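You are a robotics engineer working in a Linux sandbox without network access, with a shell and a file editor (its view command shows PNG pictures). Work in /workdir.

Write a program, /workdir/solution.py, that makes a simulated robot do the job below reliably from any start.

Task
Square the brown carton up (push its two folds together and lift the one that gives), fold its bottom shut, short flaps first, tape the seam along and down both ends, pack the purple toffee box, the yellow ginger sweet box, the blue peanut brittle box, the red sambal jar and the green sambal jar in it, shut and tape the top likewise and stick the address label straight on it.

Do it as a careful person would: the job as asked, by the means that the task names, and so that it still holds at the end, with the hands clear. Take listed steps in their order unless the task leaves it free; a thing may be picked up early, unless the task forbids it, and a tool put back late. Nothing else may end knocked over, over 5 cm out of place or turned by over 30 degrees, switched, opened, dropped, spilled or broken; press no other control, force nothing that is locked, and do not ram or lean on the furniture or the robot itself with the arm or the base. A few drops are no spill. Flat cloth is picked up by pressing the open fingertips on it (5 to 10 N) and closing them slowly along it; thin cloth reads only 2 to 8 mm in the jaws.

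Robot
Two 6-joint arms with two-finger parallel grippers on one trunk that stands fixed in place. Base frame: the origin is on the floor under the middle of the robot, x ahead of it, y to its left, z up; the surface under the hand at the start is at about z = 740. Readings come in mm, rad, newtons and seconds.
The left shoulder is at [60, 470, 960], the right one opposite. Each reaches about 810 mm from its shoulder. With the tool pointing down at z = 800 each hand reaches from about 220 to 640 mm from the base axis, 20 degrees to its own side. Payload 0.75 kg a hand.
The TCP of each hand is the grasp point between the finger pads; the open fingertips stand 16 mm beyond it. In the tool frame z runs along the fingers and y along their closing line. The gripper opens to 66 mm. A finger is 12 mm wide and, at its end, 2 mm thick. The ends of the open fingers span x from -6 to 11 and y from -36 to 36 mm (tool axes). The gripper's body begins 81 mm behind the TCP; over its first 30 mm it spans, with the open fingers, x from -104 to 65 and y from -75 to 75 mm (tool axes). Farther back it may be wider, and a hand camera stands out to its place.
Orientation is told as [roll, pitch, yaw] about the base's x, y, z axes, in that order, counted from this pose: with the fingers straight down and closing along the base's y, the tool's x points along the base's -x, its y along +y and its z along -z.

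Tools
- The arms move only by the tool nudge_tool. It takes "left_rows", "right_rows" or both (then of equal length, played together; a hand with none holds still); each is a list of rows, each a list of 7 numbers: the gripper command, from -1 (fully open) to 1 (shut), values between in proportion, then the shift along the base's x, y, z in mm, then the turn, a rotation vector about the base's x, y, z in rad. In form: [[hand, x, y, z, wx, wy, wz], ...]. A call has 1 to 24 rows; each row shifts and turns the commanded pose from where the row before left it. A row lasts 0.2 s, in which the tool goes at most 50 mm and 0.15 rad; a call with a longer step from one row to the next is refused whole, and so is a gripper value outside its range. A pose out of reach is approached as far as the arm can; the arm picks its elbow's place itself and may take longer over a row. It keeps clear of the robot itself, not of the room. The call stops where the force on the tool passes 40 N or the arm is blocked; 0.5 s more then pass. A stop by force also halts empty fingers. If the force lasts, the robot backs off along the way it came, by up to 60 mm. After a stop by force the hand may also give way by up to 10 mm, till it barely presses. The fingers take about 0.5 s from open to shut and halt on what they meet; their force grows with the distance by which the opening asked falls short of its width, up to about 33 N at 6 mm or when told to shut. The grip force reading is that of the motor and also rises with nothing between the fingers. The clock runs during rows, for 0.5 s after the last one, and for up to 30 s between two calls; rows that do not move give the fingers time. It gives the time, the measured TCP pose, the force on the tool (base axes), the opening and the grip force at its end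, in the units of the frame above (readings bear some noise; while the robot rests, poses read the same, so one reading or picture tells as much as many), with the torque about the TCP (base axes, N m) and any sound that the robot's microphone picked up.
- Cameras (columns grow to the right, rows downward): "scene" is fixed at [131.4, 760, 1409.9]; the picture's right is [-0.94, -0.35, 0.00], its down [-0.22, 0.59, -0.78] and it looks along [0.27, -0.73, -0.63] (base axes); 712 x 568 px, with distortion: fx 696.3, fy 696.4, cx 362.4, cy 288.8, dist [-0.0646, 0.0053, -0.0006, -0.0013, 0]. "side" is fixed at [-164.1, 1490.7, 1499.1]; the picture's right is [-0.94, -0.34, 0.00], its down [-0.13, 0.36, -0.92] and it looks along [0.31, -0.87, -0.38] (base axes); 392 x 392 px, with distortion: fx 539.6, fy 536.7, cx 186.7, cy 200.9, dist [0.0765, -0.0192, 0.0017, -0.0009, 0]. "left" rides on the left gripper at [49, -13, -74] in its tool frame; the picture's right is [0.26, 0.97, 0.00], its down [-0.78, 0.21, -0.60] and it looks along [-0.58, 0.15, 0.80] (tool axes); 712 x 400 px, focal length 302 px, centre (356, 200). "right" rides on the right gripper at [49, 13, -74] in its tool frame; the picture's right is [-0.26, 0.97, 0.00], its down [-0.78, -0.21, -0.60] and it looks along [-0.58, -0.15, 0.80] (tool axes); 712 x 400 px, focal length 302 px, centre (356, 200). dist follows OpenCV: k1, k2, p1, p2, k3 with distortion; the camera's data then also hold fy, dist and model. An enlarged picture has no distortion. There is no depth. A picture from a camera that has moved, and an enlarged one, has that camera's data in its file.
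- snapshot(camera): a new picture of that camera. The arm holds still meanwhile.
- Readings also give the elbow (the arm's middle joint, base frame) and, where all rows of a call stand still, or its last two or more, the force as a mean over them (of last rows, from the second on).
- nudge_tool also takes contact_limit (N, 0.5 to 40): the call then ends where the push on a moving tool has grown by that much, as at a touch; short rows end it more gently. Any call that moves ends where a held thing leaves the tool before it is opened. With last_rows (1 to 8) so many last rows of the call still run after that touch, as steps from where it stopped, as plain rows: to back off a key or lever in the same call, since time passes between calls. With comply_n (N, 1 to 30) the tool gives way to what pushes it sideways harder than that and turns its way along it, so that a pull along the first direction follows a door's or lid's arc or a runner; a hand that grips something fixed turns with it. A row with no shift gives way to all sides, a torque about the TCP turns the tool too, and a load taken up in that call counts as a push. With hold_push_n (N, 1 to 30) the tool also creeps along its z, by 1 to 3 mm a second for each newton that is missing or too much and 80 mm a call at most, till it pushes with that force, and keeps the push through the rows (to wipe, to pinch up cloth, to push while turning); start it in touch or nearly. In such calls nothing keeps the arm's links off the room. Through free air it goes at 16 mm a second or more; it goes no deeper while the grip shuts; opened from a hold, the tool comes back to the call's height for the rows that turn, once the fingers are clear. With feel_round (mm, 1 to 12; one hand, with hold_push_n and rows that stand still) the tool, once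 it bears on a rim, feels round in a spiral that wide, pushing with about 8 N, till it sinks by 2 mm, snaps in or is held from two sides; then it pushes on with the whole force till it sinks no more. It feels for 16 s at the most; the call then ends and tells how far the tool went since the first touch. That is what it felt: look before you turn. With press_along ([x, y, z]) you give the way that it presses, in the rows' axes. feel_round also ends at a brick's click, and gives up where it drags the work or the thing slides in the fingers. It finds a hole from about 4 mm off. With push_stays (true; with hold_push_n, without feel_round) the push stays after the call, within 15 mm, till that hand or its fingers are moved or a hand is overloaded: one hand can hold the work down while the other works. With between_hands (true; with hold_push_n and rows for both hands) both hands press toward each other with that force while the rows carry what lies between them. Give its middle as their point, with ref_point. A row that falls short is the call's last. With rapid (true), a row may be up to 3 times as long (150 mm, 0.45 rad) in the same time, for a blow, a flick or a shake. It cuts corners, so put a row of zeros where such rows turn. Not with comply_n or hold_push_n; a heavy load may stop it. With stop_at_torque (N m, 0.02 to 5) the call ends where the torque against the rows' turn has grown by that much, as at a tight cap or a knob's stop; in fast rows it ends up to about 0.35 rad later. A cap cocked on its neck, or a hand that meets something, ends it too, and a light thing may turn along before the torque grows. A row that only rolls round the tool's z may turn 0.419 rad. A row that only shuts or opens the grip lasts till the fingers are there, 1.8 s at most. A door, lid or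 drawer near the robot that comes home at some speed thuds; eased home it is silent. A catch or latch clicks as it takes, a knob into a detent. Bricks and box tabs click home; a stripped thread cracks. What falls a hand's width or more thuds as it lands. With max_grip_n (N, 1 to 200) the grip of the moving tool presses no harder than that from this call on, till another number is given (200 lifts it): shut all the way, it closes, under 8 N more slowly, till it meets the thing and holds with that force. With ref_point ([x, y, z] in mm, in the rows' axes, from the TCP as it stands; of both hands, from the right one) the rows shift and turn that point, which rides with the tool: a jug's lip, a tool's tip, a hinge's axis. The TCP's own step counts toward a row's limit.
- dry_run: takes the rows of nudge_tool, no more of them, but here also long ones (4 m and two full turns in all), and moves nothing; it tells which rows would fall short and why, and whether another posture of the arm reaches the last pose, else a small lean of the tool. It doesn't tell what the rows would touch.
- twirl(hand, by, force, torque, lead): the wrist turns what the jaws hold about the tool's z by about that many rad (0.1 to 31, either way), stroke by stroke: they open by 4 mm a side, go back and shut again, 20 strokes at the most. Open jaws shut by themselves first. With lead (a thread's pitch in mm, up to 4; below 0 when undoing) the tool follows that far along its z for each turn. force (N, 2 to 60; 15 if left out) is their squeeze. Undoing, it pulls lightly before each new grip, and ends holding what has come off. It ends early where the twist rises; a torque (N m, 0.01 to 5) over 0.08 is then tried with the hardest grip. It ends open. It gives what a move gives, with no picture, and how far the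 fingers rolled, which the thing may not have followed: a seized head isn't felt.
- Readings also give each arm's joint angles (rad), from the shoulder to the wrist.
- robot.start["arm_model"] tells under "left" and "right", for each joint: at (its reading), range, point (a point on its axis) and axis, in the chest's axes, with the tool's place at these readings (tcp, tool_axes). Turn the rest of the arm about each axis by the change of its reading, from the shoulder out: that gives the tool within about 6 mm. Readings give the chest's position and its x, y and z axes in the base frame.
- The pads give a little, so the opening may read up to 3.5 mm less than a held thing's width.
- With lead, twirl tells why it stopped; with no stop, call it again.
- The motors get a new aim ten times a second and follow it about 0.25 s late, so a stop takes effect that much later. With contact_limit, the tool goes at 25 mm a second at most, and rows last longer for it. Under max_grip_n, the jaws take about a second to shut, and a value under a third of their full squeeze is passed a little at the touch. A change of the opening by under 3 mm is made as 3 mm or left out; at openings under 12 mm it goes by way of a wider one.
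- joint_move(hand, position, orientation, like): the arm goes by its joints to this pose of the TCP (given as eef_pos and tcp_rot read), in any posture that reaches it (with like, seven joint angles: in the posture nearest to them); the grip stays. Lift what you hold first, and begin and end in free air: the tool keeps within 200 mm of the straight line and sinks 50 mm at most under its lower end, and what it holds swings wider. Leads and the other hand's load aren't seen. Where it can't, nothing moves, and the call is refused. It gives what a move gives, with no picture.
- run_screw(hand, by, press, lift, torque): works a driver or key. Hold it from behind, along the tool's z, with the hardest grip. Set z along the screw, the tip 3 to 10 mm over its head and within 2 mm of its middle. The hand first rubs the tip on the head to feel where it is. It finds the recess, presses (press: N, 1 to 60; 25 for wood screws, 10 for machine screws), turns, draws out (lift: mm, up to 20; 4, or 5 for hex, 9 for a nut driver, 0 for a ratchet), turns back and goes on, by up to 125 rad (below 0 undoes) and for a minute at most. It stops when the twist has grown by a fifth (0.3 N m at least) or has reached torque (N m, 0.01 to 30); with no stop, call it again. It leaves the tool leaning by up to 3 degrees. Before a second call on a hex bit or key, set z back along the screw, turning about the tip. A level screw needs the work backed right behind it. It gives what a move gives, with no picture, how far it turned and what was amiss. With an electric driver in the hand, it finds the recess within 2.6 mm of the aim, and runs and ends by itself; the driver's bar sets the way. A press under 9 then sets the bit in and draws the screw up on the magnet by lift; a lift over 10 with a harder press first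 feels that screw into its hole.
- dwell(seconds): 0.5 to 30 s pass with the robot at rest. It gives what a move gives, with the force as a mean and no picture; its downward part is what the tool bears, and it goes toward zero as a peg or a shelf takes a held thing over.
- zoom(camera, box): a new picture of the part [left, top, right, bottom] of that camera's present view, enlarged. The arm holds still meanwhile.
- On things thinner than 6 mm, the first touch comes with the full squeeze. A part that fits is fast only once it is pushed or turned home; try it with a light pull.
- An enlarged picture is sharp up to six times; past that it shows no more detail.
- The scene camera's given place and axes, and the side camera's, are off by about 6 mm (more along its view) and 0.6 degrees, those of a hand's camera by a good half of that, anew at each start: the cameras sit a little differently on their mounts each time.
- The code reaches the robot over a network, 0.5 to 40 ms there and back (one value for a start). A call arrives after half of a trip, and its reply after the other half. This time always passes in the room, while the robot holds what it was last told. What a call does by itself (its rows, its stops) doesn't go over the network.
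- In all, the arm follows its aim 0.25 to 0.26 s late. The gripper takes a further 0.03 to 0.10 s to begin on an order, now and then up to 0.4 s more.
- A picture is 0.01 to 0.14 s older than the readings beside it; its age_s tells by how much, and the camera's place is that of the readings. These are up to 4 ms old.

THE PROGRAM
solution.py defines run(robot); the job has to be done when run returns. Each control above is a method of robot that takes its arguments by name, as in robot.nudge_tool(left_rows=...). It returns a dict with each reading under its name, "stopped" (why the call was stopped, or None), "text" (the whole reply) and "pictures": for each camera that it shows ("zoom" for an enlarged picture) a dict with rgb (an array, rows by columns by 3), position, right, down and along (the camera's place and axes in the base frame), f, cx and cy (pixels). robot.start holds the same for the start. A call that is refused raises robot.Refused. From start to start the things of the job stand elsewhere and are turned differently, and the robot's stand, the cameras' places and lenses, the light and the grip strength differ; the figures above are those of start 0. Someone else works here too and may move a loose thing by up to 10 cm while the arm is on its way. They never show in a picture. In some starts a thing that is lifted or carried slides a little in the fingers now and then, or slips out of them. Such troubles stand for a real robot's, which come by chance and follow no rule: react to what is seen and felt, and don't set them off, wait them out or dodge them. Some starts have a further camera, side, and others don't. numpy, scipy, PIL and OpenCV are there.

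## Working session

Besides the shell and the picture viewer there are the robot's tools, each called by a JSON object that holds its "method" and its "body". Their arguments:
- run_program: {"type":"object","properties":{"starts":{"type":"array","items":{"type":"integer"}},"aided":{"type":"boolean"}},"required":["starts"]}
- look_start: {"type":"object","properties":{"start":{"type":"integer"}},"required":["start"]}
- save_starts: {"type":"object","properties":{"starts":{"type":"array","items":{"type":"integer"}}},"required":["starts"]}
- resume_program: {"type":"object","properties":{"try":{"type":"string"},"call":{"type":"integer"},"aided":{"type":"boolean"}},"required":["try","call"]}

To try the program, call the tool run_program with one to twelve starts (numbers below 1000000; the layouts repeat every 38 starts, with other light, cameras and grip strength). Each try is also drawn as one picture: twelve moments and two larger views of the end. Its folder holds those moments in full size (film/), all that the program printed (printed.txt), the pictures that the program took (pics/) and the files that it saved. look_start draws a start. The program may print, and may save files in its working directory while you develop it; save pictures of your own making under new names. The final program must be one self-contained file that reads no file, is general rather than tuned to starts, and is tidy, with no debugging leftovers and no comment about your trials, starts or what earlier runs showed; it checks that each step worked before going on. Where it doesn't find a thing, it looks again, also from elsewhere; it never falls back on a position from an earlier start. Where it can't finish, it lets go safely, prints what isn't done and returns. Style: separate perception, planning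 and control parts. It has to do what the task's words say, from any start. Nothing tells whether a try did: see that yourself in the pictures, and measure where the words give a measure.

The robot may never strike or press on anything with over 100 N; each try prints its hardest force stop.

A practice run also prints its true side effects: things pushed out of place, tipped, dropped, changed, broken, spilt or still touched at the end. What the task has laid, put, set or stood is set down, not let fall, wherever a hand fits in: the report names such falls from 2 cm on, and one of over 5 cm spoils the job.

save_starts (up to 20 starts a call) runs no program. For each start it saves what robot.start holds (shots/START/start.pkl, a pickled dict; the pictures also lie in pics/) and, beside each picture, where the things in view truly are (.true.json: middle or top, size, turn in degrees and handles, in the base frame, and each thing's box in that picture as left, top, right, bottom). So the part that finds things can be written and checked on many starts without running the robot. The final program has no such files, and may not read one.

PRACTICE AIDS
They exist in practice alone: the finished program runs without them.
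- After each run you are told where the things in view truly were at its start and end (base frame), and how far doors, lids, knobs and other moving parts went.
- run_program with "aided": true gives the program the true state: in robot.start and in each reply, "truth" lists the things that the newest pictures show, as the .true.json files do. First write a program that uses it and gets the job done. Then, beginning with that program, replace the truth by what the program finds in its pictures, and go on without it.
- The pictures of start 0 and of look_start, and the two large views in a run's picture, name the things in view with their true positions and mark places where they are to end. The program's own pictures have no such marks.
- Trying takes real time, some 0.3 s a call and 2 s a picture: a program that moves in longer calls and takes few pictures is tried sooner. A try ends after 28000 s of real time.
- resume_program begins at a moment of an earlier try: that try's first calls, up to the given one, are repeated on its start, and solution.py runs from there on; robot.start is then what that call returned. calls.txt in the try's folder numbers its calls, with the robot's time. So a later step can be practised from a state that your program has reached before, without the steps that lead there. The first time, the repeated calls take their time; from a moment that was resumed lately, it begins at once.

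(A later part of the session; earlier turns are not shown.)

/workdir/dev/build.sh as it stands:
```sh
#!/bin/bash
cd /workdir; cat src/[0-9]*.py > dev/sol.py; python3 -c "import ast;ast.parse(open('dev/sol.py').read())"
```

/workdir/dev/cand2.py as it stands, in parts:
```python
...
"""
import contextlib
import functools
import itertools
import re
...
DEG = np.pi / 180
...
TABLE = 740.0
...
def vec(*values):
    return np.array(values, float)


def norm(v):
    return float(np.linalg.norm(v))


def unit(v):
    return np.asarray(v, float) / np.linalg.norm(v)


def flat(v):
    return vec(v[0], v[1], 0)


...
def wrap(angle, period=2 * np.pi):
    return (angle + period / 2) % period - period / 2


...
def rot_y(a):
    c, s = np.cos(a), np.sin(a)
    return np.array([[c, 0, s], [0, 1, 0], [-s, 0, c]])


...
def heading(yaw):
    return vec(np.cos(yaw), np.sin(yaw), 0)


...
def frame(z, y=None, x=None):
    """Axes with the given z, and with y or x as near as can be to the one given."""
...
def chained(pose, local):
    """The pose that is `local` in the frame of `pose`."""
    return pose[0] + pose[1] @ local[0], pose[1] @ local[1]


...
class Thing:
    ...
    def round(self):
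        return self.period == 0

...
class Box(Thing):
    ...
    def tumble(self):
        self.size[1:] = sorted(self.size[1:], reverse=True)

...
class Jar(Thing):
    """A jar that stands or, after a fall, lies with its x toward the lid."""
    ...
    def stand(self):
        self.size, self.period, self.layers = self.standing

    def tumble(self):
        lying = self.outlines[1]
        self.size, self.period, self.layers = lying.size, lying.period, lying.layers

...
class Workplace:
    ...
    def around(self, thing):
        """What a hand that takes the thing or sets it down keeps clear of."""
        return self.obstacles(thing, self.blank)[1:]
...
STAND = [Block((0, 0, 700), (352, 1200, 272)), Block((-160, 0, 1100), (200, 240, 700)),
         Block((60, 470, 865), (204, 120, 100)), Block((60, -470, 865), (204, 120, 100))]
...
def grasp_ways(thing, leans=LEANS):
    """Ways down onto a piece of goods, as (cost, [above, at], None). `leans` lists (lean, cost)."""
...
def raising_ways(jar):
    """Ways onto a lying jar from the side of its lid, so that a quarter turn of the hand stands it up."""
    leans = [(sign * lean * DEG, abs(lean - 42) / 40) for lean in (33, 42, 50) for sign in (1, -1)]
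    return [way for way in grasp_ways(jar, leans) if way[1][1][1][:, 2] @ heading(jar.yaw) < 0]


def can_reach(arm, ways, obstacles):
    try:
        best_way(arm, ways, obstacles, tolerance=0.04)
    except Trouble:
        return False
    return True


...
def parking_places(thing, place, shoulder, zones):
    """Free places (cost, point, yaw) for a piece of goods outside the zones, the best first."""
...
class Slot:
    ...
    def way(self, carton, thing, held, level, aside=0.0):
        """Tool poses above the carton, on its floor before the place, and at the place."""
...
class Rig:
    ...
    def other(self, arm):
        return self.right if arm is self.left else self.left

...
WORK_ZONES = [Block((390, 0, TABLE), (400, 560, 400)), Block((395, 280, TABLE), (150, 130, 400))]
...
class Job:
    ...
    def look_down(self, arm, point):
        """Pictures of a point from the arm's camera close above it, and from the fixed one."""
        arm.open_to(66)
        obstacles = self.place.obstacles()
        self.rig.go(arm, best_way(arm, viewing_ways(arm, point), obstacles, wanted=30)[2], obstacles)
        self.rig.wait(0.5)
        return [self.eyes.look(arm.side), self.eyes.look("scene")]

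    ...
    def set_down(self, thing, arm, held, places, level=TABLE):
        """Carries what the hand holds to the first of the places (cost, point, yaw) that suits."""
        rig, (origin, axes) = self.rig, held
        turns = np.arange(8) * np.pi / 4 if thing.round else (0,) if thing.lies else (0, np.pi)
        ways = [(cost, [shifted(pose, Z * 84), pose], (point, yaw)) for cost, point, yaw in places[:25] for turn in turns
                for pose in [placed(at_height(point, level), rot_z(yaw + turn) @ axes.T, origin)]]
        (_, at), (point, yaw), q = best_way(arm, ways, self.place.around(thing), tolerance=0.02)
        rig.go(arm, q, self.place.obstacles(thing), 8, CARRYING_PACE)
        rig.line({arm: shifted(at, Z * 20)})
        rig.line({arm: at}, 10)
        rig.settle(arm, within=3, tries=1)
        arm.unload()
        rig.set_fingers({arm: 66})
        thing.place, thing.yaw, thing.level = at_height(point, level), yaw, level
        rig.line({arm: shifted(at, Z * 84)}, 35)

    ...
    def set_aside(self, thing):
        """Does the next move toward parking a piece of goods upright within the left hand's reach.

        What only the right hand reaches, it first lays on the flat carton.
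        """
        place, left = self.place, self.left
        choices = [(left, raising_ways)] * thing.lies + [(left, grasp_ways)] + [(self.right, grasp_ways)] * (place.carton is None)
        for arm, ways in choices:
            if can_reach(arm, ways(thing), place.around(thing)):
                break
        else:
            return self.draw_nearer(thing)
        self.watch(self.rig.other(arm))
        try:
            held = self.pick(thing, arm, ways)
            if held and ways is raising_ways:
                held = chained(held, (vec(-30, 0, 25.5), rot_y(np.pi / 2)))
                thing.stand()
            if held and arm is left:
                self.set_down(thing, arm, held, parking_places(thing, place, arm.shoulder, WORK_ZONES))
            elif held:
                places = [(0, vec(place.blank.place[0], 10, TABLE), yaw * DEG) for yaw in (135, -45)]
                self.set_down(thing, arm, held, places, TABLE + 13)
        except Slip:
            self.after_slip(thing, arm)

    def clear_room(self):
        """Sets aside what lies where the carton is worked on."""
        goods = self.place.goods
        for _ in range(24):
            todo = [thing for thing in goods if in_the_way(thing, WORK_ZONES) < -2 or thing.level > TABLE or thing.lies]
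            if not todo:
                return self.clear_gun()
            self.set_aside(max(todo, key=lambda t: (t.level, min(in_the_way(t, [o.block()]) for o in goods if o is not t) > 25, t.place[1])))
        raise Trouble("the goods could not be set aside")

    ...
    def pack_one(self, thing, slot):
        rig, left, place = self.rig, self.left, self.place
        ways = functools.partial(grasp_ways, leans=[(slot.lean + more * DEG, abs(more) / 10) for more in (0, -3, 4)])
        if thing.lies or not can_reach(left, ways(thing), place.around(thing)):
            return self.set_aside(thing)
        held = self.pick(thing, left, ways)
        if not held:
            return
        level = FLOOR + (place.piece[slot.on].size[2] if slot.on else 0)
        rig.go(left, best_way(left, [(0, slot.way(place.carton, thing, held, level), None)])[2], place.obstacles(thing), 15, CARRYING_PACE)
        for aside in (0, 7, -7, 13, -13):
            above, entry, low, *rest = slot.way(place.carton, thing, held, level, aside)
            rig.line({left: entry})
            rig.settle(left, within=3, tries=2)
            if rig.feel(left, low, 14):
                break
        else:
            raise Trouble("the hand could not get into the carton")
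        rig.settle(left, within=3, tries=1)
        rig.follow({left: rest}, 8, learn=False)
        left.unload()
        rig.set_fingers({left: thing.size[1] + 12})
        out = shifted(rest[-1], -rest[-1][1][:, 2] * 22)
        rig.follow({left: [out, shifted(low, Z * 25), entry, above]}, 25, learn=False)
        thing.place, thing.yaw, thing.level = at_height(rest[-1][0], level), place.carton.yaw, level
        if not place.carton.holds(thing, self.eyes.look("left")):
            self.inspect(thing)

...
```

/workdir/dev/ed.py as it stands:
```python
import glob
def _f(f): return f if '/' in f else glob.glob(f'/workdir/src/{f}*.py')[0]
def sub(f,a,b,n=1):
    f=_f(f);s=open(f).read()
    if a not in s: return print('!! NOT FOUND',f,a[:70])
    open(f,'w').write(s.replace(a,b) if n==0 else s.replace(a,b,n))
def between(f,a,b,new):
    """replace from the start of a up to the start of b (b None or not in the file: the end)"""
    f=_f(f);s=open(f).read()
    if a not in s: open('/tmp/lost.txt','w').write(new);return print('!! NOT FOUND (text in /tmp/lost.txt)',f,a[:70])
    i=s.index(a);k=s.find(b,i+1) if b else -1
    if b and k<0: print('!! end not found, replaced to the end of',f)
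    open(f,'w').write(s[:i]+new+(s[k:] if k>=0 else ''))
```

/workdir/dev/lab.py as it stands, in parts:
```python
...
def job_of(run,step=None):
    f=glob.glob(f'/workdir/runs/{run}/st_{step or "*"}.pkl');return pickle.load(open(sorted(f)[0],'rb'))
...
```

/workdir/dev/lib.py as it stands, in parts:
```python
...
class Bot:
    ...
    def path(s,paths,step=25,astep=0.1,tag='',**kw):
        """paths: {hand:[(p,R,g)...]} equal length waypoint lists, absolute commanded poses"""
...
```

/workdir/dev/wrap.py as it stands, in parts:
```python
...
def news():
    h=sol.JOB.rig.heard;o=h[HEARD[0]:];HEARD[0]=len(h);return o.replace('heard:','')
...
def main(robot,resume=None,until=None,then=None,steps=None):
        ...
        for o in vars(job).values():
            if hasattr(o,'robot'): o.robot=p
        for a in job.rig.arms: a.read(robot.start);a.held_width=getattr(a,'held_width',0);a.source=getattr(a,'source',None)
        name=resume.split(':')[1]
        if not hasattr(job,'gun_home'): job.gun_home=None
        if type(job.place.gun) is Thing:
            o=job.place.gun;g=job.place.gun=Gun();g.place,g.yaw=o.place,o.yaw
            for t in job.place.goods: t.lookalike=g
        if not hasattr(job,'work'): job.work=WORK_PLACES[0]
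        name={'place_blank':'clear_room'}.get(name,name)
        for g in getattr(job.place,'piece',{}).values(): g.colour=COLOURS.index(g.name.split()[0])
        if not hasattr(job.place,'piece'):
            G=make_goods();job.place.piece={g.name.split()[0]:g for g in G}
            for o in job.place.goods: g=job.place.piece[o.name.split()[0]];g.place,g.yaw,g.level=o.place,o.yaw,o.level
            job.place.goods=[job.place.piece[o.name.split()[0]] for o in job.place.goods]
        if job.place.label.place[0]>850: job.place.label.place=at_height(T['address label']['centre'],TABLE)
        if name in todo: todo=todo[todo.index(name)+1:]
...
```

View /workdir/dev/v.png

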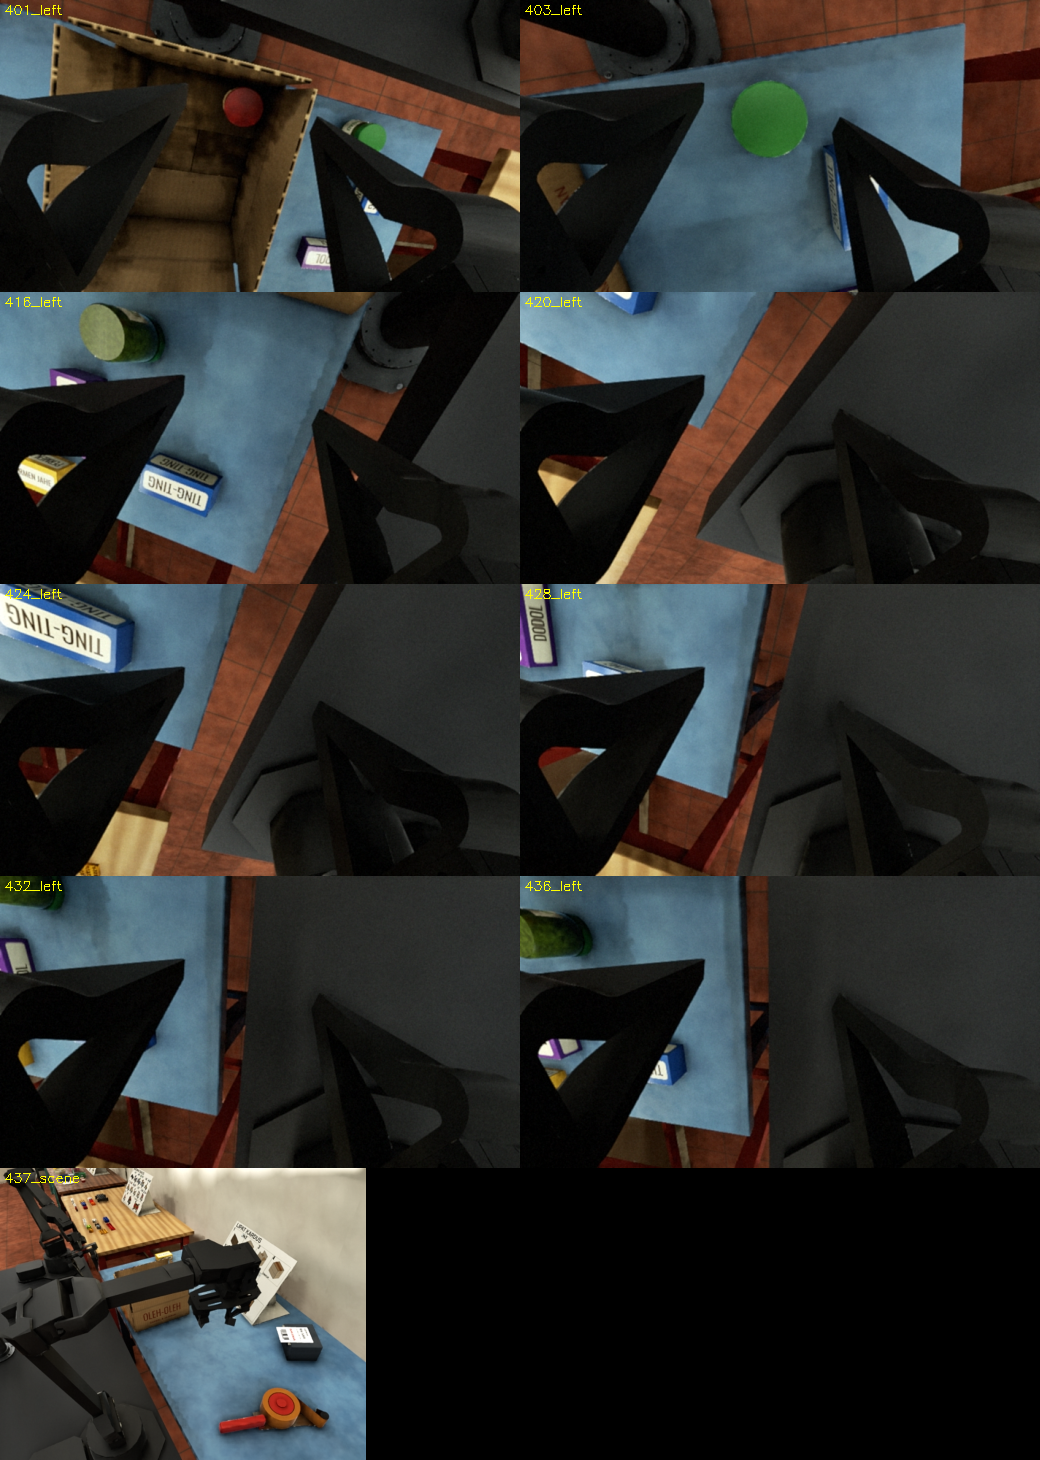

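```bash
cd /workdir && cat src/22_models.py
```

```text
def liking(**weights):
    """How much each colour class speaks for a thing. What isn't named speaks against it, but for DARK."""
    return np.array([{"dark": 0, **weights}.get(name, -1) for name in COLOURS], np.float32)


class Evidence:
    """Pictures, weighed for one kind of thing."""

    def __init__(self, views, weights):
        self.views, self.weights = views, weights
        self.maps = [weights[view.colours] for view in views]

    def score(self, parts):
        total = 0.0
        for view, weights in zip(self.views, self.maps):
            window, mask = view.outline(parts)
            if mask.size:
                total += cv2.mean(weights[window], mask)[0] * cv2.countNonZero(mask)
        return total

    def support(self, parts):
        """How many pixels within the outlines speak for the thing, and their share of those that tell anything."""
        seen = np.concatenate([weights[window][mask > 0] for weights, (window, mask)
                               in zip(self.maps, (view.outline(parts) for view in self.views))] + [[]])
        pro, contra = seen[seen > 0].sum(), -seen[seen < 0].sum()
        return pro, pro / (pro + contra + 1)


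def best_values(score, start, steps, stiffness=0.0, rounds=2):
    """The values near `start` that score best; `stiffness` holds them near it."""
    start, steps = np.asarray(start, float), np.asarray(steps, float)
    x = np.zeros(len(start))
    for size in 0.5 ** np.arange(rounds):
        simplex = x + size * np.vstack([np.zeros(len(x)), np.eye(len(x))])
        x = minimize(lambda v: np.sum(stiffness * v ** 2) - score(start + v * steps), x, method="Nelder-Mead",
                     options=dict(initial_simplex=simplex, xatol=0.04, fatol=np.inf, maxfev=60 * len(x),
                                  adaptive=len(x) > 4)).x
    return start + x * steps


def slab(centre, size):
    return np.tile(box_corners(size) + centre, (3, 1))


def drum(centre, diameter, height):
    ring = np.array([heading(a) for a in np.arange(12) * np.pi / 6]) * diameter * 0.512
    return np.vstack([ring - Z * height / 2, ring + Z * height / 2]) + centre


class Thing:
    """A rigid thing on the table. Each of its layers is a list of convex solids with the colours to be seen there.

    It counts as found if the pictures bear out the first `telling` of them.
    """

    lies, lookalike, telling = False, None, 1

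    def __init__(self, name, size, layers, period=np.pi, middle=0.0):
        self.name, self.size, self.period, self.middle = name, vec(*size), period, middle
        self.layers = [(np.array(solids), weights) for solids, weights in layers]
        self.place, self.yaw, self.level, self.score = None, 0.0, TABLE, 0.0

    @property
    def round(self):
        return self.period == 0

    @property
    def pose(self):
        return self.place, rot_z(self.yaw)

    def block(self):
        return Block(self.place + Z * self.size[2] / 2, self.size, self.yaw)

    def _parts(self, solids, values):
        return solids @ rot_z(0.0 if self.round else values[2]).T + at_height(values, self.level)

    def _guesses(self, views, region):
        (x0, y0), (x1, y1) = region
        grid = np.stack(np.meshgrid(np.arange(x0, x1, 5.0), np.arange(y0, y1, 5.0), [self.level + self.size[2] - 2]), -1)[:, :, 0]
        votes = np.array([self.layers[0][1][view.colours_at(grid)] for view in views])
        votes = np.where(votes > 0, 3 * votes ** 2, votes).sum(axis=0) / ((votes != 0).sum(axis=0) + 1)
        near, around = (cv2.GaussianBlur(np.maximum(votes, 0).astype(np.float32), (0, 0), self.size[:2].min() / k) for k in (16, 7))
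        votes = near - around
        if self.lookalike and self.lookalike.place is not None:
            votes[self.lookalike.block().distance(grid.reshape(-1, 3)).reshape(votes.shape) < 15] = -np.inf
        for _ in range(6):
            peak = grid[np.unravel_index(votes.argmax(), votes.shape)]
            votes[np.linalg.norm(grid - peak, axis=2) < self.size[:2].min() * 0.6] = -np.inf
            yield self._turns(peak, 15 * DEG)

    def _turns(self, middle, step):
        yaws = [0.0] if self.round else np.arange(0, self.period, step)
        return [vec(*(middle - heading(yaw) * self.middle)[:2], yaw) for yaw in yaws]

    def locate(self, views, region=None):
        """Looks for the thing within a region (least and greatest x and y) or near its place; tells whether it is there."""
        region = region or (self.place[:2] - 135, self.place[:2] + 135)
        layers = [(Evidence(views, weights), solids) for solids, weights in self.layers]

        def score(values):
            return sum(evidence.score(self._parts(solids, values)) for evidence, solids in layers)

        def refined(guess):
            return best_values(score, guess, (10, 10, 0.15))

        guesses = [max(group, key=score) for group in self._guesses(views, region)]
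        best = max(map(refined, guesses + ([] if self.place is None else [vec(*self.place[:2], self.yaw)])), key=score)
        best = max(best, refined(max(self._turns(flat(best) + heading(best[2]) * self.middle, 5 * DEG), key=score)), key=score)
        pixels, share = np.min([evidence.support(self._parts(solids, best)) for evidence, solids in layers[:self.telling]], axis=0)
        DEV.found(self, pixels, share)
        if pixels < 150 or share < 0.55:
            return False
        self.place, self.score = at_height(best, self.level), score(best)
        self.yaw = 0.0 if self.round else self.yaw + wrap(best[2] - self.yaw, self.period)
        return True


RIVALS = dict(purple=-0.5, yellow=-0.5, blue=-0.5, red=-0.3, green=-0.3)


class Box(Thing):
    """A small box. On its side it looks much the same; its width between the fingers tells how it rests."""

    def __init__(self, name, size):
        colour = name.split()[0]
        self.colour = COLOURS.index(colour)
        body = [slab(Z * size[2] / 2, size)], liking(**{**RIVALS, colour: 1}, white=0, other=0, card=-0.5, cloth=-0.6,
                                                      orange=0.7 if colour == "yellow" else -1)
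        print_on_top = [slab(Z * size[2], vec(*size) * (0.9, 0.58, 0))], liking(white=0.5, other=0.2, card=0)
        super().__init__(name, size, [body, print_on_top])

    def tumble(self):
        self.size[1:] = sorted(self.size[1:], reverse=True)

    def examine(self, views):
        return self.locate(views)

    def fits(self, width):
        if abs(width + 1 - self.size[2]) < 4:
            self.size = self.size[[0, 2, 1]]
        return abs(width + 1 - self.size[1]) < 4.5


class Jar(Thing):
    """A jar that stands or, after a fall, lies with its x toward the lid."""

    def __init__(self, name):
        colour = name.split()[0]
        lid = [drum(Z * 52, 51, 16)], liking(**{**RIVALS, colour: 1}, white=-0.5, other=-0.5)
        whole = liking(**{**RIVALS, "yellow": 0, colour: 1}, white=0.3, other=0.2, card=-0.6)
        super().__init__(name, (51, 51, 60), [lid], period=0)
        self.colour, self.standing = COLOURS.index(colour), (self.size, self.period, self.layers)
        self.outlines = (Thing(name, (51, 51, 60), [([drum(Z * 30, 50, 60)], whole)], period=0),
                         Thing(name, (60, 51, 51), [([drum(0 * Z, 50, 60) @ rot_y(np.pi / 2).T + Z * 25.5], whole)]))

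    @property
    def lies(self):
        return not self.round

    def stand(self):
        self.size, self.period, self.layers = self.standing

    def tumble(self):
        lying = self.outlines[1]
        self.size, self.period, self.layers = lying.size, lying.period, lying.layers

    def examine(self, views):
        """Tells from close pictures whether the jar stands or lies, and at which end the lid is: that is the brighter one."""
        for outline in self.outlines:
            outline.place, outline.level, outline.score = self.place, self.level, 0.0
            outline.locate(views)
        DEV.say('outlines', [(round(o.score), o.place.round(), round(o.yaw / DEG), np.round(o.found, 2)) for o in self.outlines])
        if self.outlines[0].score > self.outlines[1].score:
            self.stand()
            return self.locate(views)
        self.tumble()
        if not self.locate(views):
            return False
        self.yaw = max(self.yaw, self.yaw + np.pi, key=lambda yaw: sum(self._glow(view, yaw) for view in views))
        DEV.say('glow', [[round(self._glow(view, yaw)) for view in views] for yaw in (self.yaw, self.yaw + np.pi)], self.yaw / DEG)
        return True

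    def _glow(self, view, yaw):
        """How bright the jar's colour is round the end that points toward the yaw."""
        normals = np.array([mix(Z, heading(yaw + np.pi / 2), a) for a in np.linspace(-1.5, 1.5, 15)])
        points = self.place + Z * 25.5 + normals * 25 + heading(yaw) * np.arange(19.0, 29, 2)[:, None, None]
        seen = (normals @ unit(view.place - self.place) > 0.3) & (view.colours_at(points) == self.colour)
        return float(((view.rgb_at(points).max(axis=2) / 100.0) ** 2 * seen).sum()) * view.focal[0] / norm(view.place - self.place)

    def fits(self, width):
        return abs(width + 1 - self.size[1]) < 4.5


def make_goods():
    return [Box("purple toffee box", (105, 48, 32)), Box("yellow ginger sweet box", (85, 50, 30)),
            Box("blue peanut brittle box", (95, 45, 35)), Jar("red sambal jar"), Jar("green sambal jar")]


class Gun(Thing):
    """The tape gun. Once it has fallen it may lie upside down, with its steel plate on top."""

    telling, upright, has_fallen = 2, True, False

    def __init__(self):
        handle, red = slab((-88, -17, 29), (132, 25, 24)), liking(red=1, other=0)
        body = [handle, drum(vec(35, 9, 29), 109, 48)], liking(red=1, orange=1, card=0.5, other=0)
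        super().__init__("tape gun", (307, 125, 58), [body, ([handle, drum(vec(35, 9, 54), 74, 1)], red)], 2 * np.pi, 35.0)
        handle = slab((-97, 17, 23), (114, 25, 24))
        plate = [(x, y, z) for x, y in ((-40, 33), (-40, -23), (66, -23), (146, 50), (140, 58), (98, 48)) for z in (55, 56, 56, 57)]
        body = [handle, drum(vec(35, -9, 27), 109, 48), plate], liking(red=1, orange=1, card=0.5, white=0.7, other=0.2)
        self.overturned = Thing(self.name, self.size, [body, ([plate], liking(white=1, other=0.3)), ([handle], liking(red=1, other=0, cloth=-0.4))],
                                self.period, self.middle)
        self.overturned.telling = 3

    def locate(self, views, region=None):
        other = self.overturned
        other.place, other.yaw = self.place, self.yaw
        found = super().locate(views, region)
        if self.has_fallen and other.locate(views, region) and (not found or other.score > self.score):
            self.place, self.yaw, self.upright = other.place, other.yaw, False
            return True
        self.upright |= found
        return found


GUN_GRIP, ROLLER, ROLLER_RADIUS = vec(-44, -17, 24), vec(141, -50, 29), 12.0


def gun_seat(pitch, forward=0.0, upward=0.0):
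    """The pose of the tape gun in the frame of the tool that holds its handle at this pitch."""
    axes = frame(mix(-Z, X, pitch), y=-Y).T
    return -axes @ (GUN_GRIP + (forward, 0, upward)), axes


def find_gun_seat(gun, views, tool):
    """How the gun has settled between the fingers."""
    layers = [(Evidence(views, weights), solids) for solids, weights in
              ((gun.layers[0][0], liking(red=1, orange=1, card=0, other=0)), gun.layers[1])]

    def parts(solids, values):
        place, axes = chained(tool, gun_seat(*values))
        return solids @ axes.T + place

    best = best_values(lambda v: sum(e.score(parts(solids, v)) for e, solids in layers), (45 * DEG, 0, 0), (0.08, 4, 3), 30.0, 3)
    pixels, share = layers[0][0].support(parts(layers[0][1], best))
    DEV.say('seat', best[0] / DEG, best[1:], pixels, share)
    if pixels < 5000 or share < 0.8:
        raise Trouble("the tape gun is not in the hand as it should be")
    return gun_seat(*best)


def find_roller(view, gun, axes):
    """By how much, along the given axes, the roller and the tape that runs to it are seen beside where they should be."""
    evidence = Evidence([view], liking(orange=1, card=0.7, red=0.7, other=-0.3, dark=-0.2))
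    band = np.vstack([slab(point, (2, 2, 48))[:12] for point in (ROLLER - (9, 6, 0), ROLLER + (-36, 36, 0))])
    parts = np.array([drum(ROLLER, 22, 48), band]) @ gun[1].T + gun[0]
    starts = [vec(across, up) for across in range(-24, 25, 6) for up in (-6, 0, 6)]

    def score(values):
        return evidence.score(parts + axes @ values)

    best = best_values(score, max(starts, key=score), (3, 3), 3.0)
    pixels, share = evidence.support(parts + axes @ best)
    DEV.say('roller', best, pixels, share)
    return best if share > 0.8 and pixels > 500 else np.zeros(2)


def make_label():
    sheet = [slab(Z * 75, (76, 114, 0))], liking(white=1, other=0, red=0, dark=-0.1)
    inner, outer = ([slab(Z * 75, (76 + rim, 114 + rim, 0))] for rim in (6, 50))
    white = 3.0 * (np.arange(len(COLOURS)) == WHITE)
    return Thing("address label", (76, 114, 75), [sheet, (inner, white), (outer, -white)])


def lies_in_feeder(label, views):
    """Tells whether most of the views show white paper where the label lay."""
    sheet = np.stack(np.meshgrid(np.linspace(-34, 34, 18), np.linspace(-52, 52, 27), label.size[2]), -1) @ rot_z(label.yaw).T + label.place
    DEV.say('feeder', [round(np.mean(view.colours_at(sheet) == WHITE), 2) for view in views])
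    return np.median([np.mean(view.colours_at(sheet) == WHITE) for view in views]) > 0.4


def make_blank():
    """The carton as it lies flat; its x runs from the left fold to the right one."""
    return Thing("flat carton", (410, 271, 12), [([slab(Z * 6, (412, 270, 9))], liking(card=1, orange=0.3, red=0))])


def find_table(views):
    """The least and greatest x and y of the table's top."""
    xs, ys = np.arange(60, 1000, 5.0), np.arange(-1000, 1000, 5.0)
    grid = np.stack(np.meshgrid(xs, ys, [TABLE], indexing="ij"), -1)[:, :, 0]
    seen = np.array([view.colours_at(grid) for view in views])
    top = cv2.morphologyEx(((seen == CLOTH).sum(axis=0) > 0.5 * (seen != DARK).sum(axis=0)).astype(np.uint8),
                           cv2.MORPH_OPEN, np.ones((3, 3), np.uint8))
    rows, columns = np.nonzero(top.sum(axis=1) > 20)[0], np.nonzero(top.sum(axis=0) > 20)[0]
    if not len(rows) or not len(columns):
        raise Trouble("the table was not seen")
    return vec(xs[rows[0]], ys[columns[0]]), vec(xs[rows[-1]], ys[columns[-1]])


class Workplace:
    """What is known of the table and the things on it."""

    def __init__(self):
        self.goods, self.gun, self.label, self.blank = make_goods(), Gun(), make_label(), make_blank()
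        self.piece = {thing.name.split()[0]: thing for thing in self.goods}
        self.low = self.high = self.clutter = self.carton = None
        for thing in self.goods:
            thing.lookalike = self.gun

    @property
    def things(self):
        return [self.gun, self.label] + self.goods + [self.blank] * (self.carton is None)

    def find(self, views, things):
        """Looks all over the table; returns the things that were not found."""
        return [thing for thing in things if not thing.locate(views, (self.low, self.high))]

    def note_clutter(self, points, views):
        """Keeps those points above the table that belong to no known thing, and through which the table is not seen."""
        seen = np.array([view.colours_at(points) for view in views])
        points = points[(seen == CLOTH).sum(axis=0) < 0.3 * (seen != DARK).sum(axis=0)]
        points = points[(points[:, 2] > TABLE + 15) & (points[:, :2] > self.low).all(axis=1) & (points[:, :2] < self.high).all(axis=1)]
        points = points[np.min([thing.block().distance(points) for thing in self.things], axis=0) > 25]
        if len(points) > 4:
            points = points[cKDTree(points).query(points, 4)[0][:, 3] < 45]
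            self.clutter = Cloud(np.vstack([points, points * (1, 1, 0.5) + Z * TABLE / 2])) if len(points) else None

    def level_at(self, point):
        """The height of what a thing rests on there: the table, the flat carton or the floor of the open one."""
        if self.carton is None:
            return TABLE + 12 * (self.blank.block().distance(at_height(point, TABLE + 6)[None])[0] < 0)
        return FLOOR if (np.abs((point - self.carton.centre) @ self.carton.axes)[:2] < (HALF_LENGTH, HALF_WIDTH)).all() else TABLE

    def feeder(self):
        """The label with the feeder that holds it out toward the robot."""
        return Block(self.label.place + self.behind_label() * 14 + Z * 38, (120, 142, 76), self.label.yaw)

    def behind_label(self):
        along = heading(self.label.yaw + np.pi / 2)
        return along * np.sign(along[0])

    def obstacles(self, *but):
        self.clutter = self.clutter and self.clutter.without([thing.block() for thing in self.things])
        things = [thing.block() for thing in self.things if thing not in but and thing is not self.label]
        others = [self.feeder() if self.label not in but else None, self.clutter, self.carton if self.carton not in but else None]
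        return [TABLE_BLOCK] + STAND + things + [other for other in others if other is not None]

    def around(self, thing):
        """What a hand that takes the thing or sets it down keeps clear of."""
        return self.obstacles(thing, self.blank)[1:]
```

```bash
cd /workdir && sed -n '/^def liking/,$p' src/20_perception.py; sed -n '/^COLOURS/,/^class View/p' src/20_perception.py; cat dev/lab.py
```

```text
COLOURS = ("dark", "other", "cloth", "card", "white", "purple", "yellow", "blue", "red", "green", "orange")
DARK, OTHER, CLOTH, CARD, WHITE, PURPLE, YELLOW, BLUE, RED, GREEN, ORANGE = range(len(COLOURS))


def hues(rgb, blur=0.7):
    """Hue in degrees, strength and value up to 255."""
    hue, strength, value = cv2.split(cv2.cvtColor(cv2.GaussianBlur(rgb.astype(np.float32), (0, 0), blur), cv2.COLOR_RGB2HSV))
    return hue, strength * 255, value


def white_balance(views):
    """Gains for red, green and blue that make the robot's black about neutral and give brown card its usual hue."""
    pixels = np.vstack([cv2.blur(view.rgb, (5, 5))[::3, ::3].reshape(-1, 3) for view in views]) + 0.5
    ratios = pixels / pixels[:, 1:2]
    black = (pixels.min(axis=1) > 0.7 * pixels.max(axis=1)) & (pixels[:, 1] > 25) & (pixels[:, 1] < 80)
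    gains = np.median(ratios[black], axis=0) ** -0.55 if black.sum() > 300 else np.ones(3)
    hue, strength, value = (part.ravel() for part in hues((pixels * gains)[:, None], 0.01))
    card = (hue > 24) & (hue < 48) & (strength > 70) & (strength < 165) & (value > 80) & (value < 245)
    if card.sum() > 300:
        red, _, blue = np.median(ratios[card], axis=0) * gains
        gains[0] *= np.clip((blue + (1 - blue) * 60 / 35) / red, 0.95, 1.05)
    return gains


def sort_colours(rgb):
    """The colour class of each pixel. DARK is the robot or deep shade, CLOTH the table's top."""
    hue, strength, value = hues(rgb)
    bluish = (hue > 180) & (hue < 240) & (strength > 30)
    lit = bluish & (value > 110)
    usual_hue, usual = (np.median(hue[lit]), np.median(strength[lit])) if lit.sum() > 20000 else (206, 100)
    classes = [(DARK, (value < 42) | (value < 120) & (strength * value < 22 * 255)),
               (BLUE, bluish & (hue > usual_hue + 3) & (strength > usual + 15)
                & (5 * (hue - usual_hue) + strength - usual > 75)),
               (CLOTH, bluish),
               (WHITE, (strength < 42) & (value > 140)),
               (PURPLE, (hue >= 250) & (hue < 320) & (strength > 45)),
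               (GREEN, (hue > 85) & (hue < 160) & (strength > 65)),
               (YELLOW, (hue > 42) & (hue < 68) & (strength > 80)),
               (RED, ((hue > 345) | (hue < 9)) & (strength > 120)),
               (ORANGE, (hue > 22) & (hue <= 42) & (strength > 172)),
               (CARD, (hue > 23) & (hue <= 42) & (strength > 66))]
    return np.select([where for _, where in classes], [name for name, _ in classes], OTHER).astype(np.uint8)


class View:
from wrap import *
L=pickle.load(open('layouts.pkl','rb'))
def views_of(s):
    views,err,pts=pickle.load(open(f'sv{s}.pkl','rb'))
    gains={src:white_balance([v for v in views if v.source==src]) for src in ('scene',)+SIDES}
    for v in views:
        v.colours=sort_colours(v.rgb*gains[v.source])
    return views
import json,lib
class _A: pass
def pic(path,errors=None,gains=None):
    d=json.load(open(path[:-4]+'.json'));d['rgb']=cv2.imread(path)[...,::-1];src=path[:-4].split('_')[-1];a=None
    if src in SIDES:
        C=np.column_stack([d['right'],d['down'],d['along']]);R=Rotation.from_matrix(C@lib.CAMR[src].T).as_matrix();p=vec(*d['position'])-R@lib.CAMP[src]
        k=Kinematics(src);S=k.solutions((p,R));a=_A();a.q=S[0] if S else vec(*WATCH[src])
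        if not S or joint_margin(a.q)<0: a.q=k.nearest(np.clip(a.q,JOINT_LOW,JOINT_HIGH),(p,R))
    v=View(d,src,a,(gains or {}).get(src,1.0));v.name=path.split('/')[-1]
    if errors: v.place,v.axes=v.corrected(errors[src],Kinematics(src) if a else None)
    return v
def pics(run): return sorted([p for p in glob.glob(f'/workdir/runs/{run}/pics/*.png') if not p.split('/')[-1].startswith('000') and 'zoom' not in p and 'side' not in p],key=lambda p:int(p.split('/')[-1].split('_')[0]))
def job_of(run,step=None):
    f=glob.glob(f'/workdir/runs/{run}/st_{step or "*"}.pkl');return pickle.load(open(sorted(f)[0],'rb'))
def survey_of(run):
    j=job_of(run)[0];V=[pic(p,j.eyes.errors) for p in pics(run)[:27]]
    gains={src:white_balance([v for v in V if v.source==src]) for src in ('scene',)+SIDES}
    for v in V: v.gains=gains[v.source];v.colours=sort_colours(v.rgb*v.gains)
    return V
PAL=np.array([(0,0,0),(128,128,128),(120,200,255),(170,120,60),(255,255,255),(160,0,200),(255,255,0),(0,0,255),(255,0,0),(0,200,0),(255,140,0)],np.uint8)
def show(V,w=400,out='v.png'):
    ims=[]
    for v in V:
        for im in (v.rgb,PAL[v.colours]):
            h=w*9//16;k=min(w/im.shape[1],h/im.shape[0]);im=cv2.resize(im,None,fx=k,fy=k,interpolation=cv2.INTER_AREA);o=np.zeros((h,w,3),np.uint8);o[:im.shape[0],:im.shape[1]]=im[:h,:w];ims.append(o)
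    n=max(1,1600//w);ims+=[ims[0]*0]*(-len(ims)%n)
    cv2.imwrite('/workdir/dev/'+out,np.vstack([np.hstack(ims[i:i+n]) for i in range(0,len(ims),n)])[...,::-1])
```

```bash
cd /workdir && sed -n '/^def dragging_ways/,$p' src/30_planning.py; grep -n "^LEANS\|^JOINT_" src/*.py; sed -n '/^class Calibration/,/^def liking/p' src/20_perception.py | head -50; sed -n '/^class View/,/^class Calibration/p' src/20_perception.py | head -40
```

```text
def dragging_ways(arm, track):
    """Ways, as (cost, [above, ...], None), of a fingertip on its half of the flat carton along a track of (place, yaw)."""
    for lean, inward, ahead in itertools.product((-10, 5, 20, 30, 40, 50), (0, 35), (0, 30, 45)):
        spots = [centre + rot_z(yaw) @ vec((135 - inward) * arm.sign, ahead, 12) for centre, yaw in track]
        axes = leaning(np.arctan2(*(arm.shoulder - spots[3])[1::-1]), -lean * DEG)
        yield abs(lean - 20) / 60 + (inward + ahead) / 100, [placed(p, axes, TIP) for p in [spots[0] + Z * 85] + spots], None


def in_the_way(thing, zones):
    outline = np.array([(x, y, 0) for x in (-0.5, 0, 0.5) for y in (-0.5, 0, 0.5)]) * thing.size * (0.85 if thing.round else 1)
    return min(zone.distance(thing.place + outline @ rot_z(thing.yaw).T).min() for zone in zones)


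def parking_places(thing, place, shoulder, zones):
    """Free places (cost, point, yaw) for a piece of goods outside the zones, the best first."""
    others = [other.block() for other in place.goods if other is not thing] + [place.clutter] * (place.clutter is not None)
    yaws, places = (np.pi, np.pi * 3 / 4) if thing.lies else (0, np.pi / 2), []
    for x, y in itertools.product(np.arange(place.low[0], 640, 15), np.arange(250, place.high[1], 15)):
        point = vec(x, y, TABLE)
        radius = norm(flat(point - shoulder))
        for yaw in yaws if 230 < radius < 560 else ():
            body, jaws = (point + Z * 20 + np.array([(a, b, 0) for a in (-1, 0, 1) for b in (-1, 0, 1)]) * half @ rot_z(yaw).T
                          for half in (thing.size / 2, vec(15, 52, 0)))
            room = min((body[:, :2] - place.low).min() - 12, (place.high - body[:, :2]).min() - 12,
                       *(zone.distance(body).min() for zone in zones),
                       *(other.distance(np.vstack([body, jaws])).min() - 8 for other in others))
            if room > 0:
                crowding = sum(max(0, 32 - other.distance(body).min()) for other in others)
                places.append((max(0, 12 - room) / 12 + crowding / 12 + max(0, radius - 480) / 100
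                               + norm(point - thing.place) / 600 - min(room, 40) / 400, point, yaw))
    return sorted(places, key=lambda entry: entry[0])


src/10_geometry.py:140:JOINT_LOW = vec(-3.0, -1.76, 0.42, -3.0, -1.78, -3.0)
src/10_geometry.py:141:JOINT_HIGH = vec(3.0, 1.17, 3.03, 3.0, 2.14, 3.0)
src/30_planning.py:170:LEANS = [(lean * DEG, abs(lean) / 80) for lean in (0, -15, 15, -30, 30, -42, 42)]
class Calibration:
    """The zeros of the joints and the errors of the camera mounts, from spots that several pictures share."""

    SPREAD = {"left": np.r_[[3] * 3, [0.4 * DEG] * 3, [2 * DEG] * 6], "right": np.r_[[3] * 3, [0.4 * DEG] * 3, [2 * DEG] * 6],
              "scene": np.r_[[7] * 3, [0.6 * DEG] * 3]}

    def __init__(self, views, arms):
        self.views, self.arms = views, arms
        self._match()
        x = np.zeros(sum(map(len, self.SPREAD.values())))
        for scale in (20, 10, 5, 2.5, 1.5, 1):
            use = np.abs(self._misfit(x, slice(None))).max(axis=1) < 4 * scale
            for _ in range(3):
                misfit = self._misfit(x, use)
                slopes = np.column_stack([(self._misfit(x + d, use) - misfit).ravel() / 1e-3 for d in 1e-3 * np.eye(len(x))])
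                weight = np.repeat(1 / (scale ** 2 + (misfit ** 2).sum(axis=1)), 2)
                x -= np.linalg.solve(slopes.T @ (slopes * weight[:, None]) + np.eye(len(x)),
                                     slopes.T @ (weight * misfit.ravel()) + x)
        self.errors = self._split(x)
        self.agree = np.abs(self._misfit(x, slice(None))).max(axis=1) < 1.5
        self.points = self._triangulate(x)

    def _match(self):
        features = [find_features(view) for view in self.views]
        pairs, sights, on_table = [], [], []
        for i, j in itertools.combinations(range(len(self.views)), 2):
            if self.views[i].source == self.views[j].source == "scene":
                continue
            likeness = features[i][1] @ features[j][1].T
            rows, partner = np.arange(len(likeness)), likeness.argmax(axis=1)
            mutual, best = likeness.argmax(axis=0)[partner] == rows, likeness[rows, partner]
            likeness[rows, partner] = 0
            good = mutual & (1 - best < 0.64 * (1 - likeness.max(axis=1)))
            pairs += [(i, j)] * int(good.sum())
            sights.append(np.stack([self.views[i].sights(features[i][0][good]),
                                    self.views[j].sights(features[j][0][partner[good]])], axis=1))
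            on_table.append(features[i][2][good] & features[j][2][partner[good]])
        self.pairs, self.sights, self.on_table = np.array(pairs), np.vstack(sights), np.concatenate(on_table)

    def _split(self, x):
        parts = np.split(x, np.cumsum([len(s) for s in self.SPREAD.values()])[:-1])
        return {name: part * spread for (name, spread), part in zip(self.SPREAD.items(), parts)}

    def _rays(self, x, use):
        errors = self._split(x)
        poses = [view.corrected(errors[view.source], self.arms.get(view.source)) for view in self.views]
        places, axes = (np.array(part)[self.pairs[use]] for part in zip(*poses))
        return places, np.einsum("nkij,nkj->nki", axes, self.sights[use])

    def _misfit(self, x, use):
class View:
    """A picture without distortion, and the place of its camera."""

    def __init__(self, picture, source, arm=None, gains=1.0):
        self.source, self.q = source, None if arm is None else arm.q.copy()
        self.rgb = np.ascontiguousarray(picture["rgb"], np.uint8)
        self.focal = vec(picture["f"], picture.get("fy") or picture["f"])
        self.centre = vec(picture["cx"], picture["cy"]) - 0.5
        if picture.get("dist") is not None:
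            lens = np.array([[self.focal[0], 0, self.centre[0]], [0, self.focal[1], self.centre[1]], [0, 0, 1]])
            self.rgb = cv2.undistort(self.rgb, lens, np.asarray(picture["dist"], float))
        axes = np.column_stack([picture["right"], picture["down"], picture["along"]])
        self.told = np.asarray(picture["position"], float), Rotation.from_matrix(axes).as_matrix()
        self.place, self.axes = self.told
        self.colours = sort_colours(self.rgb * gains)

    def corrected(self, errors, arm=None):
        """The camera's pose, given its errors: shift and turn on its mount, then the zeros of the arm's joints."""
        place, axes = self.told
        if arm is not None:
            read, true = arm.read_pose(self.q), arm.read_pose(self.q + errors[6:])
            change = true[1] @ read[1].T
            place, axes = true[0] + change @ (place - read[0]), change @ axes
        return place + axes @ errors[:3], axes @ rot(errors[3:6])

    def project(self, points):
        """Pixels and depths of points."""
        local = (points - self.place) @ self.axes
        return self.centre + self.focal * local[..., :2] / np.maximum(local[..., 2:], 1.0), local[..., 2]

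    def colours_at(self, points):
        """The colour class that is seen toward each point; DARK outside the picture."""
        pixels, depth = self.project(points)
        size = np.array(self.colours.shape[::-1])
        inside = (depth > 30) & ((pixels >= 0) & (pixels <= size - 1)).all(axis=-1)
        pixels = np.clip(np.round(pixels), 0, size - 1).astype(int)
        return np.where(inside, self.colours[pixels[..., 1], pixels[..., 0]], DARK)

    def rgb_at(self, grid):
        """The picture as it falls on a grid of points."""
```

```bash
cd /workdir/dev && cat > ta.py <<'EOF'
from lab import *
sol.DEV=sys.modules['wrap']
job=job_of('125_start66','turn_over')[0];left=job.left
jar=Jar('green sambal jar');jar.tumble()
for p in [(300,330),(300,450),(380,400),(450,330),(450,480),(530,400),(600,400)]:
    o=''
    for yaw in range(0,360,30):
        jar.place,jar.yaw=vec(*p,TABLE),yaw*DEG
        a=can_reach(left,raising_ways(jar),STAND)
        ways=[w for w in grasp_ways(jar,[(s*48*DEG,0) for s in (1,-1)]) if w[1][1][1][:,2]@heading(jar.yaw)>0]
        b=[can_reach(left,[w],STAND) for w in ways]
        o+=f' {yaw}:'+'R'*a+'l'*sum(b)
    print(p,o)
EOF
python3 ta.py
```

```text
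(300, 330)  0:R 30:Rl 60:Rll 90:Rll 120:Rll 150:Rl 180:Rll 210:Rll 240:Rll 270:Rll 300:Rll 330:R
(300, 450)  0:R 30:R 60:Rll 90:Rll 120:Rll 150:ll 180:l 210:Rll 240:Rll 270:Rll 300:Rll 330:R
(380, 400)  0:Rll 30:Rll 60:Rll 90:Rll 120:Rll 150:Rl 180:Rll 210:Rll 240:Rll 270:Rll 300:Rll 330:Rll
(450, 330)  0:Rll 30:Rll 60:Rll 90:Rll 120:Rll 150:Rl 180:Rl 210:Rll 240:Rll 270:Rll 300:Rll 330:Rll
(450, 480)  0:Rll 30:Rll 60:Rll 90:Rll 120:Rll 150:Rll 180:Rl 210:Rll 240:Rll 270:Rll 300:Rll 330:Rll
(530, 400)  0:Rll 30:Rll 60:Rll 90:Rll 120:R 150:R 180:R 210:R 240:Rll 270:Rll 300:Rll 330:Rll
(600, 400)  0:ll 30:ll 60:ll 90:R 120:R 150:R 180:R 210:R 240:R 270:Rll 300:ll 330:ll
```

```bash
cd /workdir/dev && cat > /tmp/e.py <<'EOF'
from ed import *
sub('22','self.views, self.weights = views, weights','self.views = views')
sub('22','''    lies, lookalike, telling = False, None, 1
''','''    lies = inverted = False
    lookalike, telling, table = None, 1, (-np.inf, np.inf)
''')
sub('22','''    def locate(self, views, region=None):
        """Looks for the thing within a region (least and greatest x and y) or near its place; tells whether it is there."""
        region = region or (self.place[:2] - 135, self.place[:2] + 135)
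''','''    def surroundings(self):
        """The least and greatest x and y of the part of the table that is near the thing."""
        middle = np.clip(self.place[:2], *self.table)
        return np.clip(middle - 135, *self.table), np.clip(middle + 135, *self.table)

    def locate(self, views, region=None):
        """Looks for the thing within a region or near its place; tells whether it is there."""
        region = region or self.surroundings()
''')
sub('22','''        if pixels < 150 or share < 0.55:
''','''        if pixels < 150 or share < 0.55 or norm(np.clip(best[:2], *region) - best[:2]) > 40 + self.middle:
''')
sub('22','''        other = self.overturned
        other.place, other.yaw = self.place, self.yaw
''','''        other, region = self.overturned, region or self.surroundings()
        other.place, other.yaw = self.place, self.yaw
''')
sub('22','''        return [thing for thing in things if not thing.locate(views, (self.low, self.high))]
''','''        for thing in things:
            thing.table = self.low, self.high
        return [thing for thing in things if not thing.locate(views, thing.table)]
''')
sub('22','''    """A jar that stands or, after a fall, lies with its x toward the lid."""''','''    """A jar that stands. After a fall it may be on its lid, or lie with its x toward the lid."""''')
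sub('22','''        self.size, self.period, self.layers = self.standing

    def tumble(self):
        lying = self.outlines[1]
        self.size, self.period, self.layers = lying.size, lying.period, lying.layers
''','''        self.size, self.period, self.layers = self.standing
        self.inverted = False

    def tumble(self, inverted=False):
        outline = self.outlines[0 if inverted else 1]
        self.size, self.period, self.layers, self.inverted = outline.size, outline.period, outline.layers, inverted
''')
sub('22','''            outline.locate(views)
''','''            outline.locate(views, self.surroundings())
''')
sub('30','''    leans = [(sign * lean * DEG, abs(lean - 42) / 40) for lean in (33, 42, 50) for sign in (1, -1)]
    return [way for way in grasp_ways(jar, leans) if way[1][1][1][:, 2] @ heading(jar.yaw) < 0]
''','''    leans = [(lean * DEG, cost) for lean, cost in ((-50, 0), (40, 0.1), (-44, 0.2), (33, 0.3))]
    return [way for way in grasp_ways(jar, leans) if way[1][1][1][:, 2] @ heading(jar.yaw) < 0]


def laying_ways(jar):
    """Ways onto a jar that is on its lid, so that a quarter turn of the hand lays it down."""
    return grasp_ways(jar, [(44 * DEG, 0), (36 * DEG, 0.2)])


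def quarter_turned(jar, held):
    """The jar's pose in the tool's frame as it will count once it has been stood up or laid down."""
    if jar.lies:
        return chained(held, (vec(-30, 0, 25.5), rot_y(np.pi / 2)))
    up = held[1][:, 2]
    onward = unit(Z - up * up[2])
    return held[0] + up * 30 + onward * 25.5, frame(-onward, x=-up)


def can_raise(arm, jar, point, yaw, obstacles):
    """Tells whether the arm could stand the jar up if it lay at the point."""
    moved = copy.copy(jar)
    moved.place, moved.yaw, moved.level = point, yaw, TABLE
    return can_reach(arm, raising_ways(moved), obstacles)
''')
sub('10','import contextlib\n','import contextlib\nimport copy\n')
sub('30','''def parking_places(thing, place, shoulder, zones):
    """Free places (cost, point, yaw) for a piece of goods outside the zones, the best first."""''','''def parking_places(thing, place, arm, zones):
    """The best free places (cost, point, yaw) for a piece of goods outside the zones."""''')
sub('30','(np.pi, np.pi * 3 / 4) if thing.lies','np.array((210, 270, 90)) * DEG if thing.lies')
sub('30','radius = norm(flat(point - shoulder))','radius = norm(flat(point - arm.shoulder))')
sub('30','''    return sorted(places, key=lambda entry: entry[0])
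''','''    places, obstacles = sorted(places, key=lambda entry: entry[0]), place.around(thing)
    return list(itertools.islice((entry for entry in places if not thing.lies or can_raise(arm, thing, *entry[1:], obstacles)), 25))
''')
sub('50','for cost, point, yaw in places[:25] for turn in turns','for cost, point, yaw in places for turn in turns')
sub('50','''        choices = [(left, raising_ways)] * thing.lies + [(left, grasp_ways)] + [(self.right, grasp_ways)] * (place.carton is None)
''','''        turning = [(left, raising_ways)] * thing.lies + [(left, laying_ways)] * thing.inverted
        choices = turning + [(left, grasp_ways)] + [(self.right, grasp_ways)] * (place.carton is None)
''')
sub('50','''            if held and ways is raising_ways:
                held = chained(held, (vec(-30, 0, 25.5), rot_y(np.pi / 2)))
                thing.stand()
''','''            if held and ways is not grasp_ways:
                held = quarter_turned(thing, held)
                (thing.stand if thing.lies else thing.tumble)()
''')
sub('50','parking_places(thing, place, arm.shoulder, WORK_ZONES)','parking_places(thing, place, arm, WORK_ZONES)')
sub('50','or thing.level > TABLE or thing.lies]','or thing.level > TABLE or thing.lies or thing.inverted]')
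sub('60','if thing.lies or not can_reach','if thing.lies or thing.inverted or not can_reach')
sub('./wrap.py',"        if not hasattr(job,'work'):","        for t in job.place.things+list(job.place.piece.values()): t.table=job.place.low,job.place.high\n        if not hasattr(job,'work'):")
EOF
PYTHONPATH=.:$PYTHONPATH python3 /tmp/e.py; cd ..; bash dev/build.sh; grep "^== turn_over" runs/125_start66/log.txt runs/125_start69/log.txt | cut -c1-80
cat > solution.py <<'EOF'
import sys,os;sys.path.insert(0,'/workdir/dev')
from wrap import *
def show(job,t,tag):
    V=job.look_down(job.left,t.place+Z*30);T=TRUTH[t.name];print(tag,t.name,t.place,round(t.yaw/DEG),T['centre'],T['yaw'],T['tilt'],job.rig.robot.n,news());return V
def flip(job):
    out={}
    for c in ('red','green'):
        t=job.place.piece[c];out[c,'up']=show(job,t,'up'),t.place
        t.inverted=True
        for k in range(4):
            job.set_aside(t);out[c,k]=show(job,t,(t.lies,t.inverted)),t.place
            if not t.lies and not t.inverted: break
        pickle.dump(out,open('views.pkl','wb'))
def run(robot):
    main(robot,resume='125_start66:turn_over',steps=[],then=flip)
EOF
```

```text
runs/125_start66/log.txt:== turn_over call 407 sim 528 real 848 T[363, -14, 792]
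runs/125_start69/log.txt:== turn_over call 404 sim 511 real 807 T[375, -20, 792]
```

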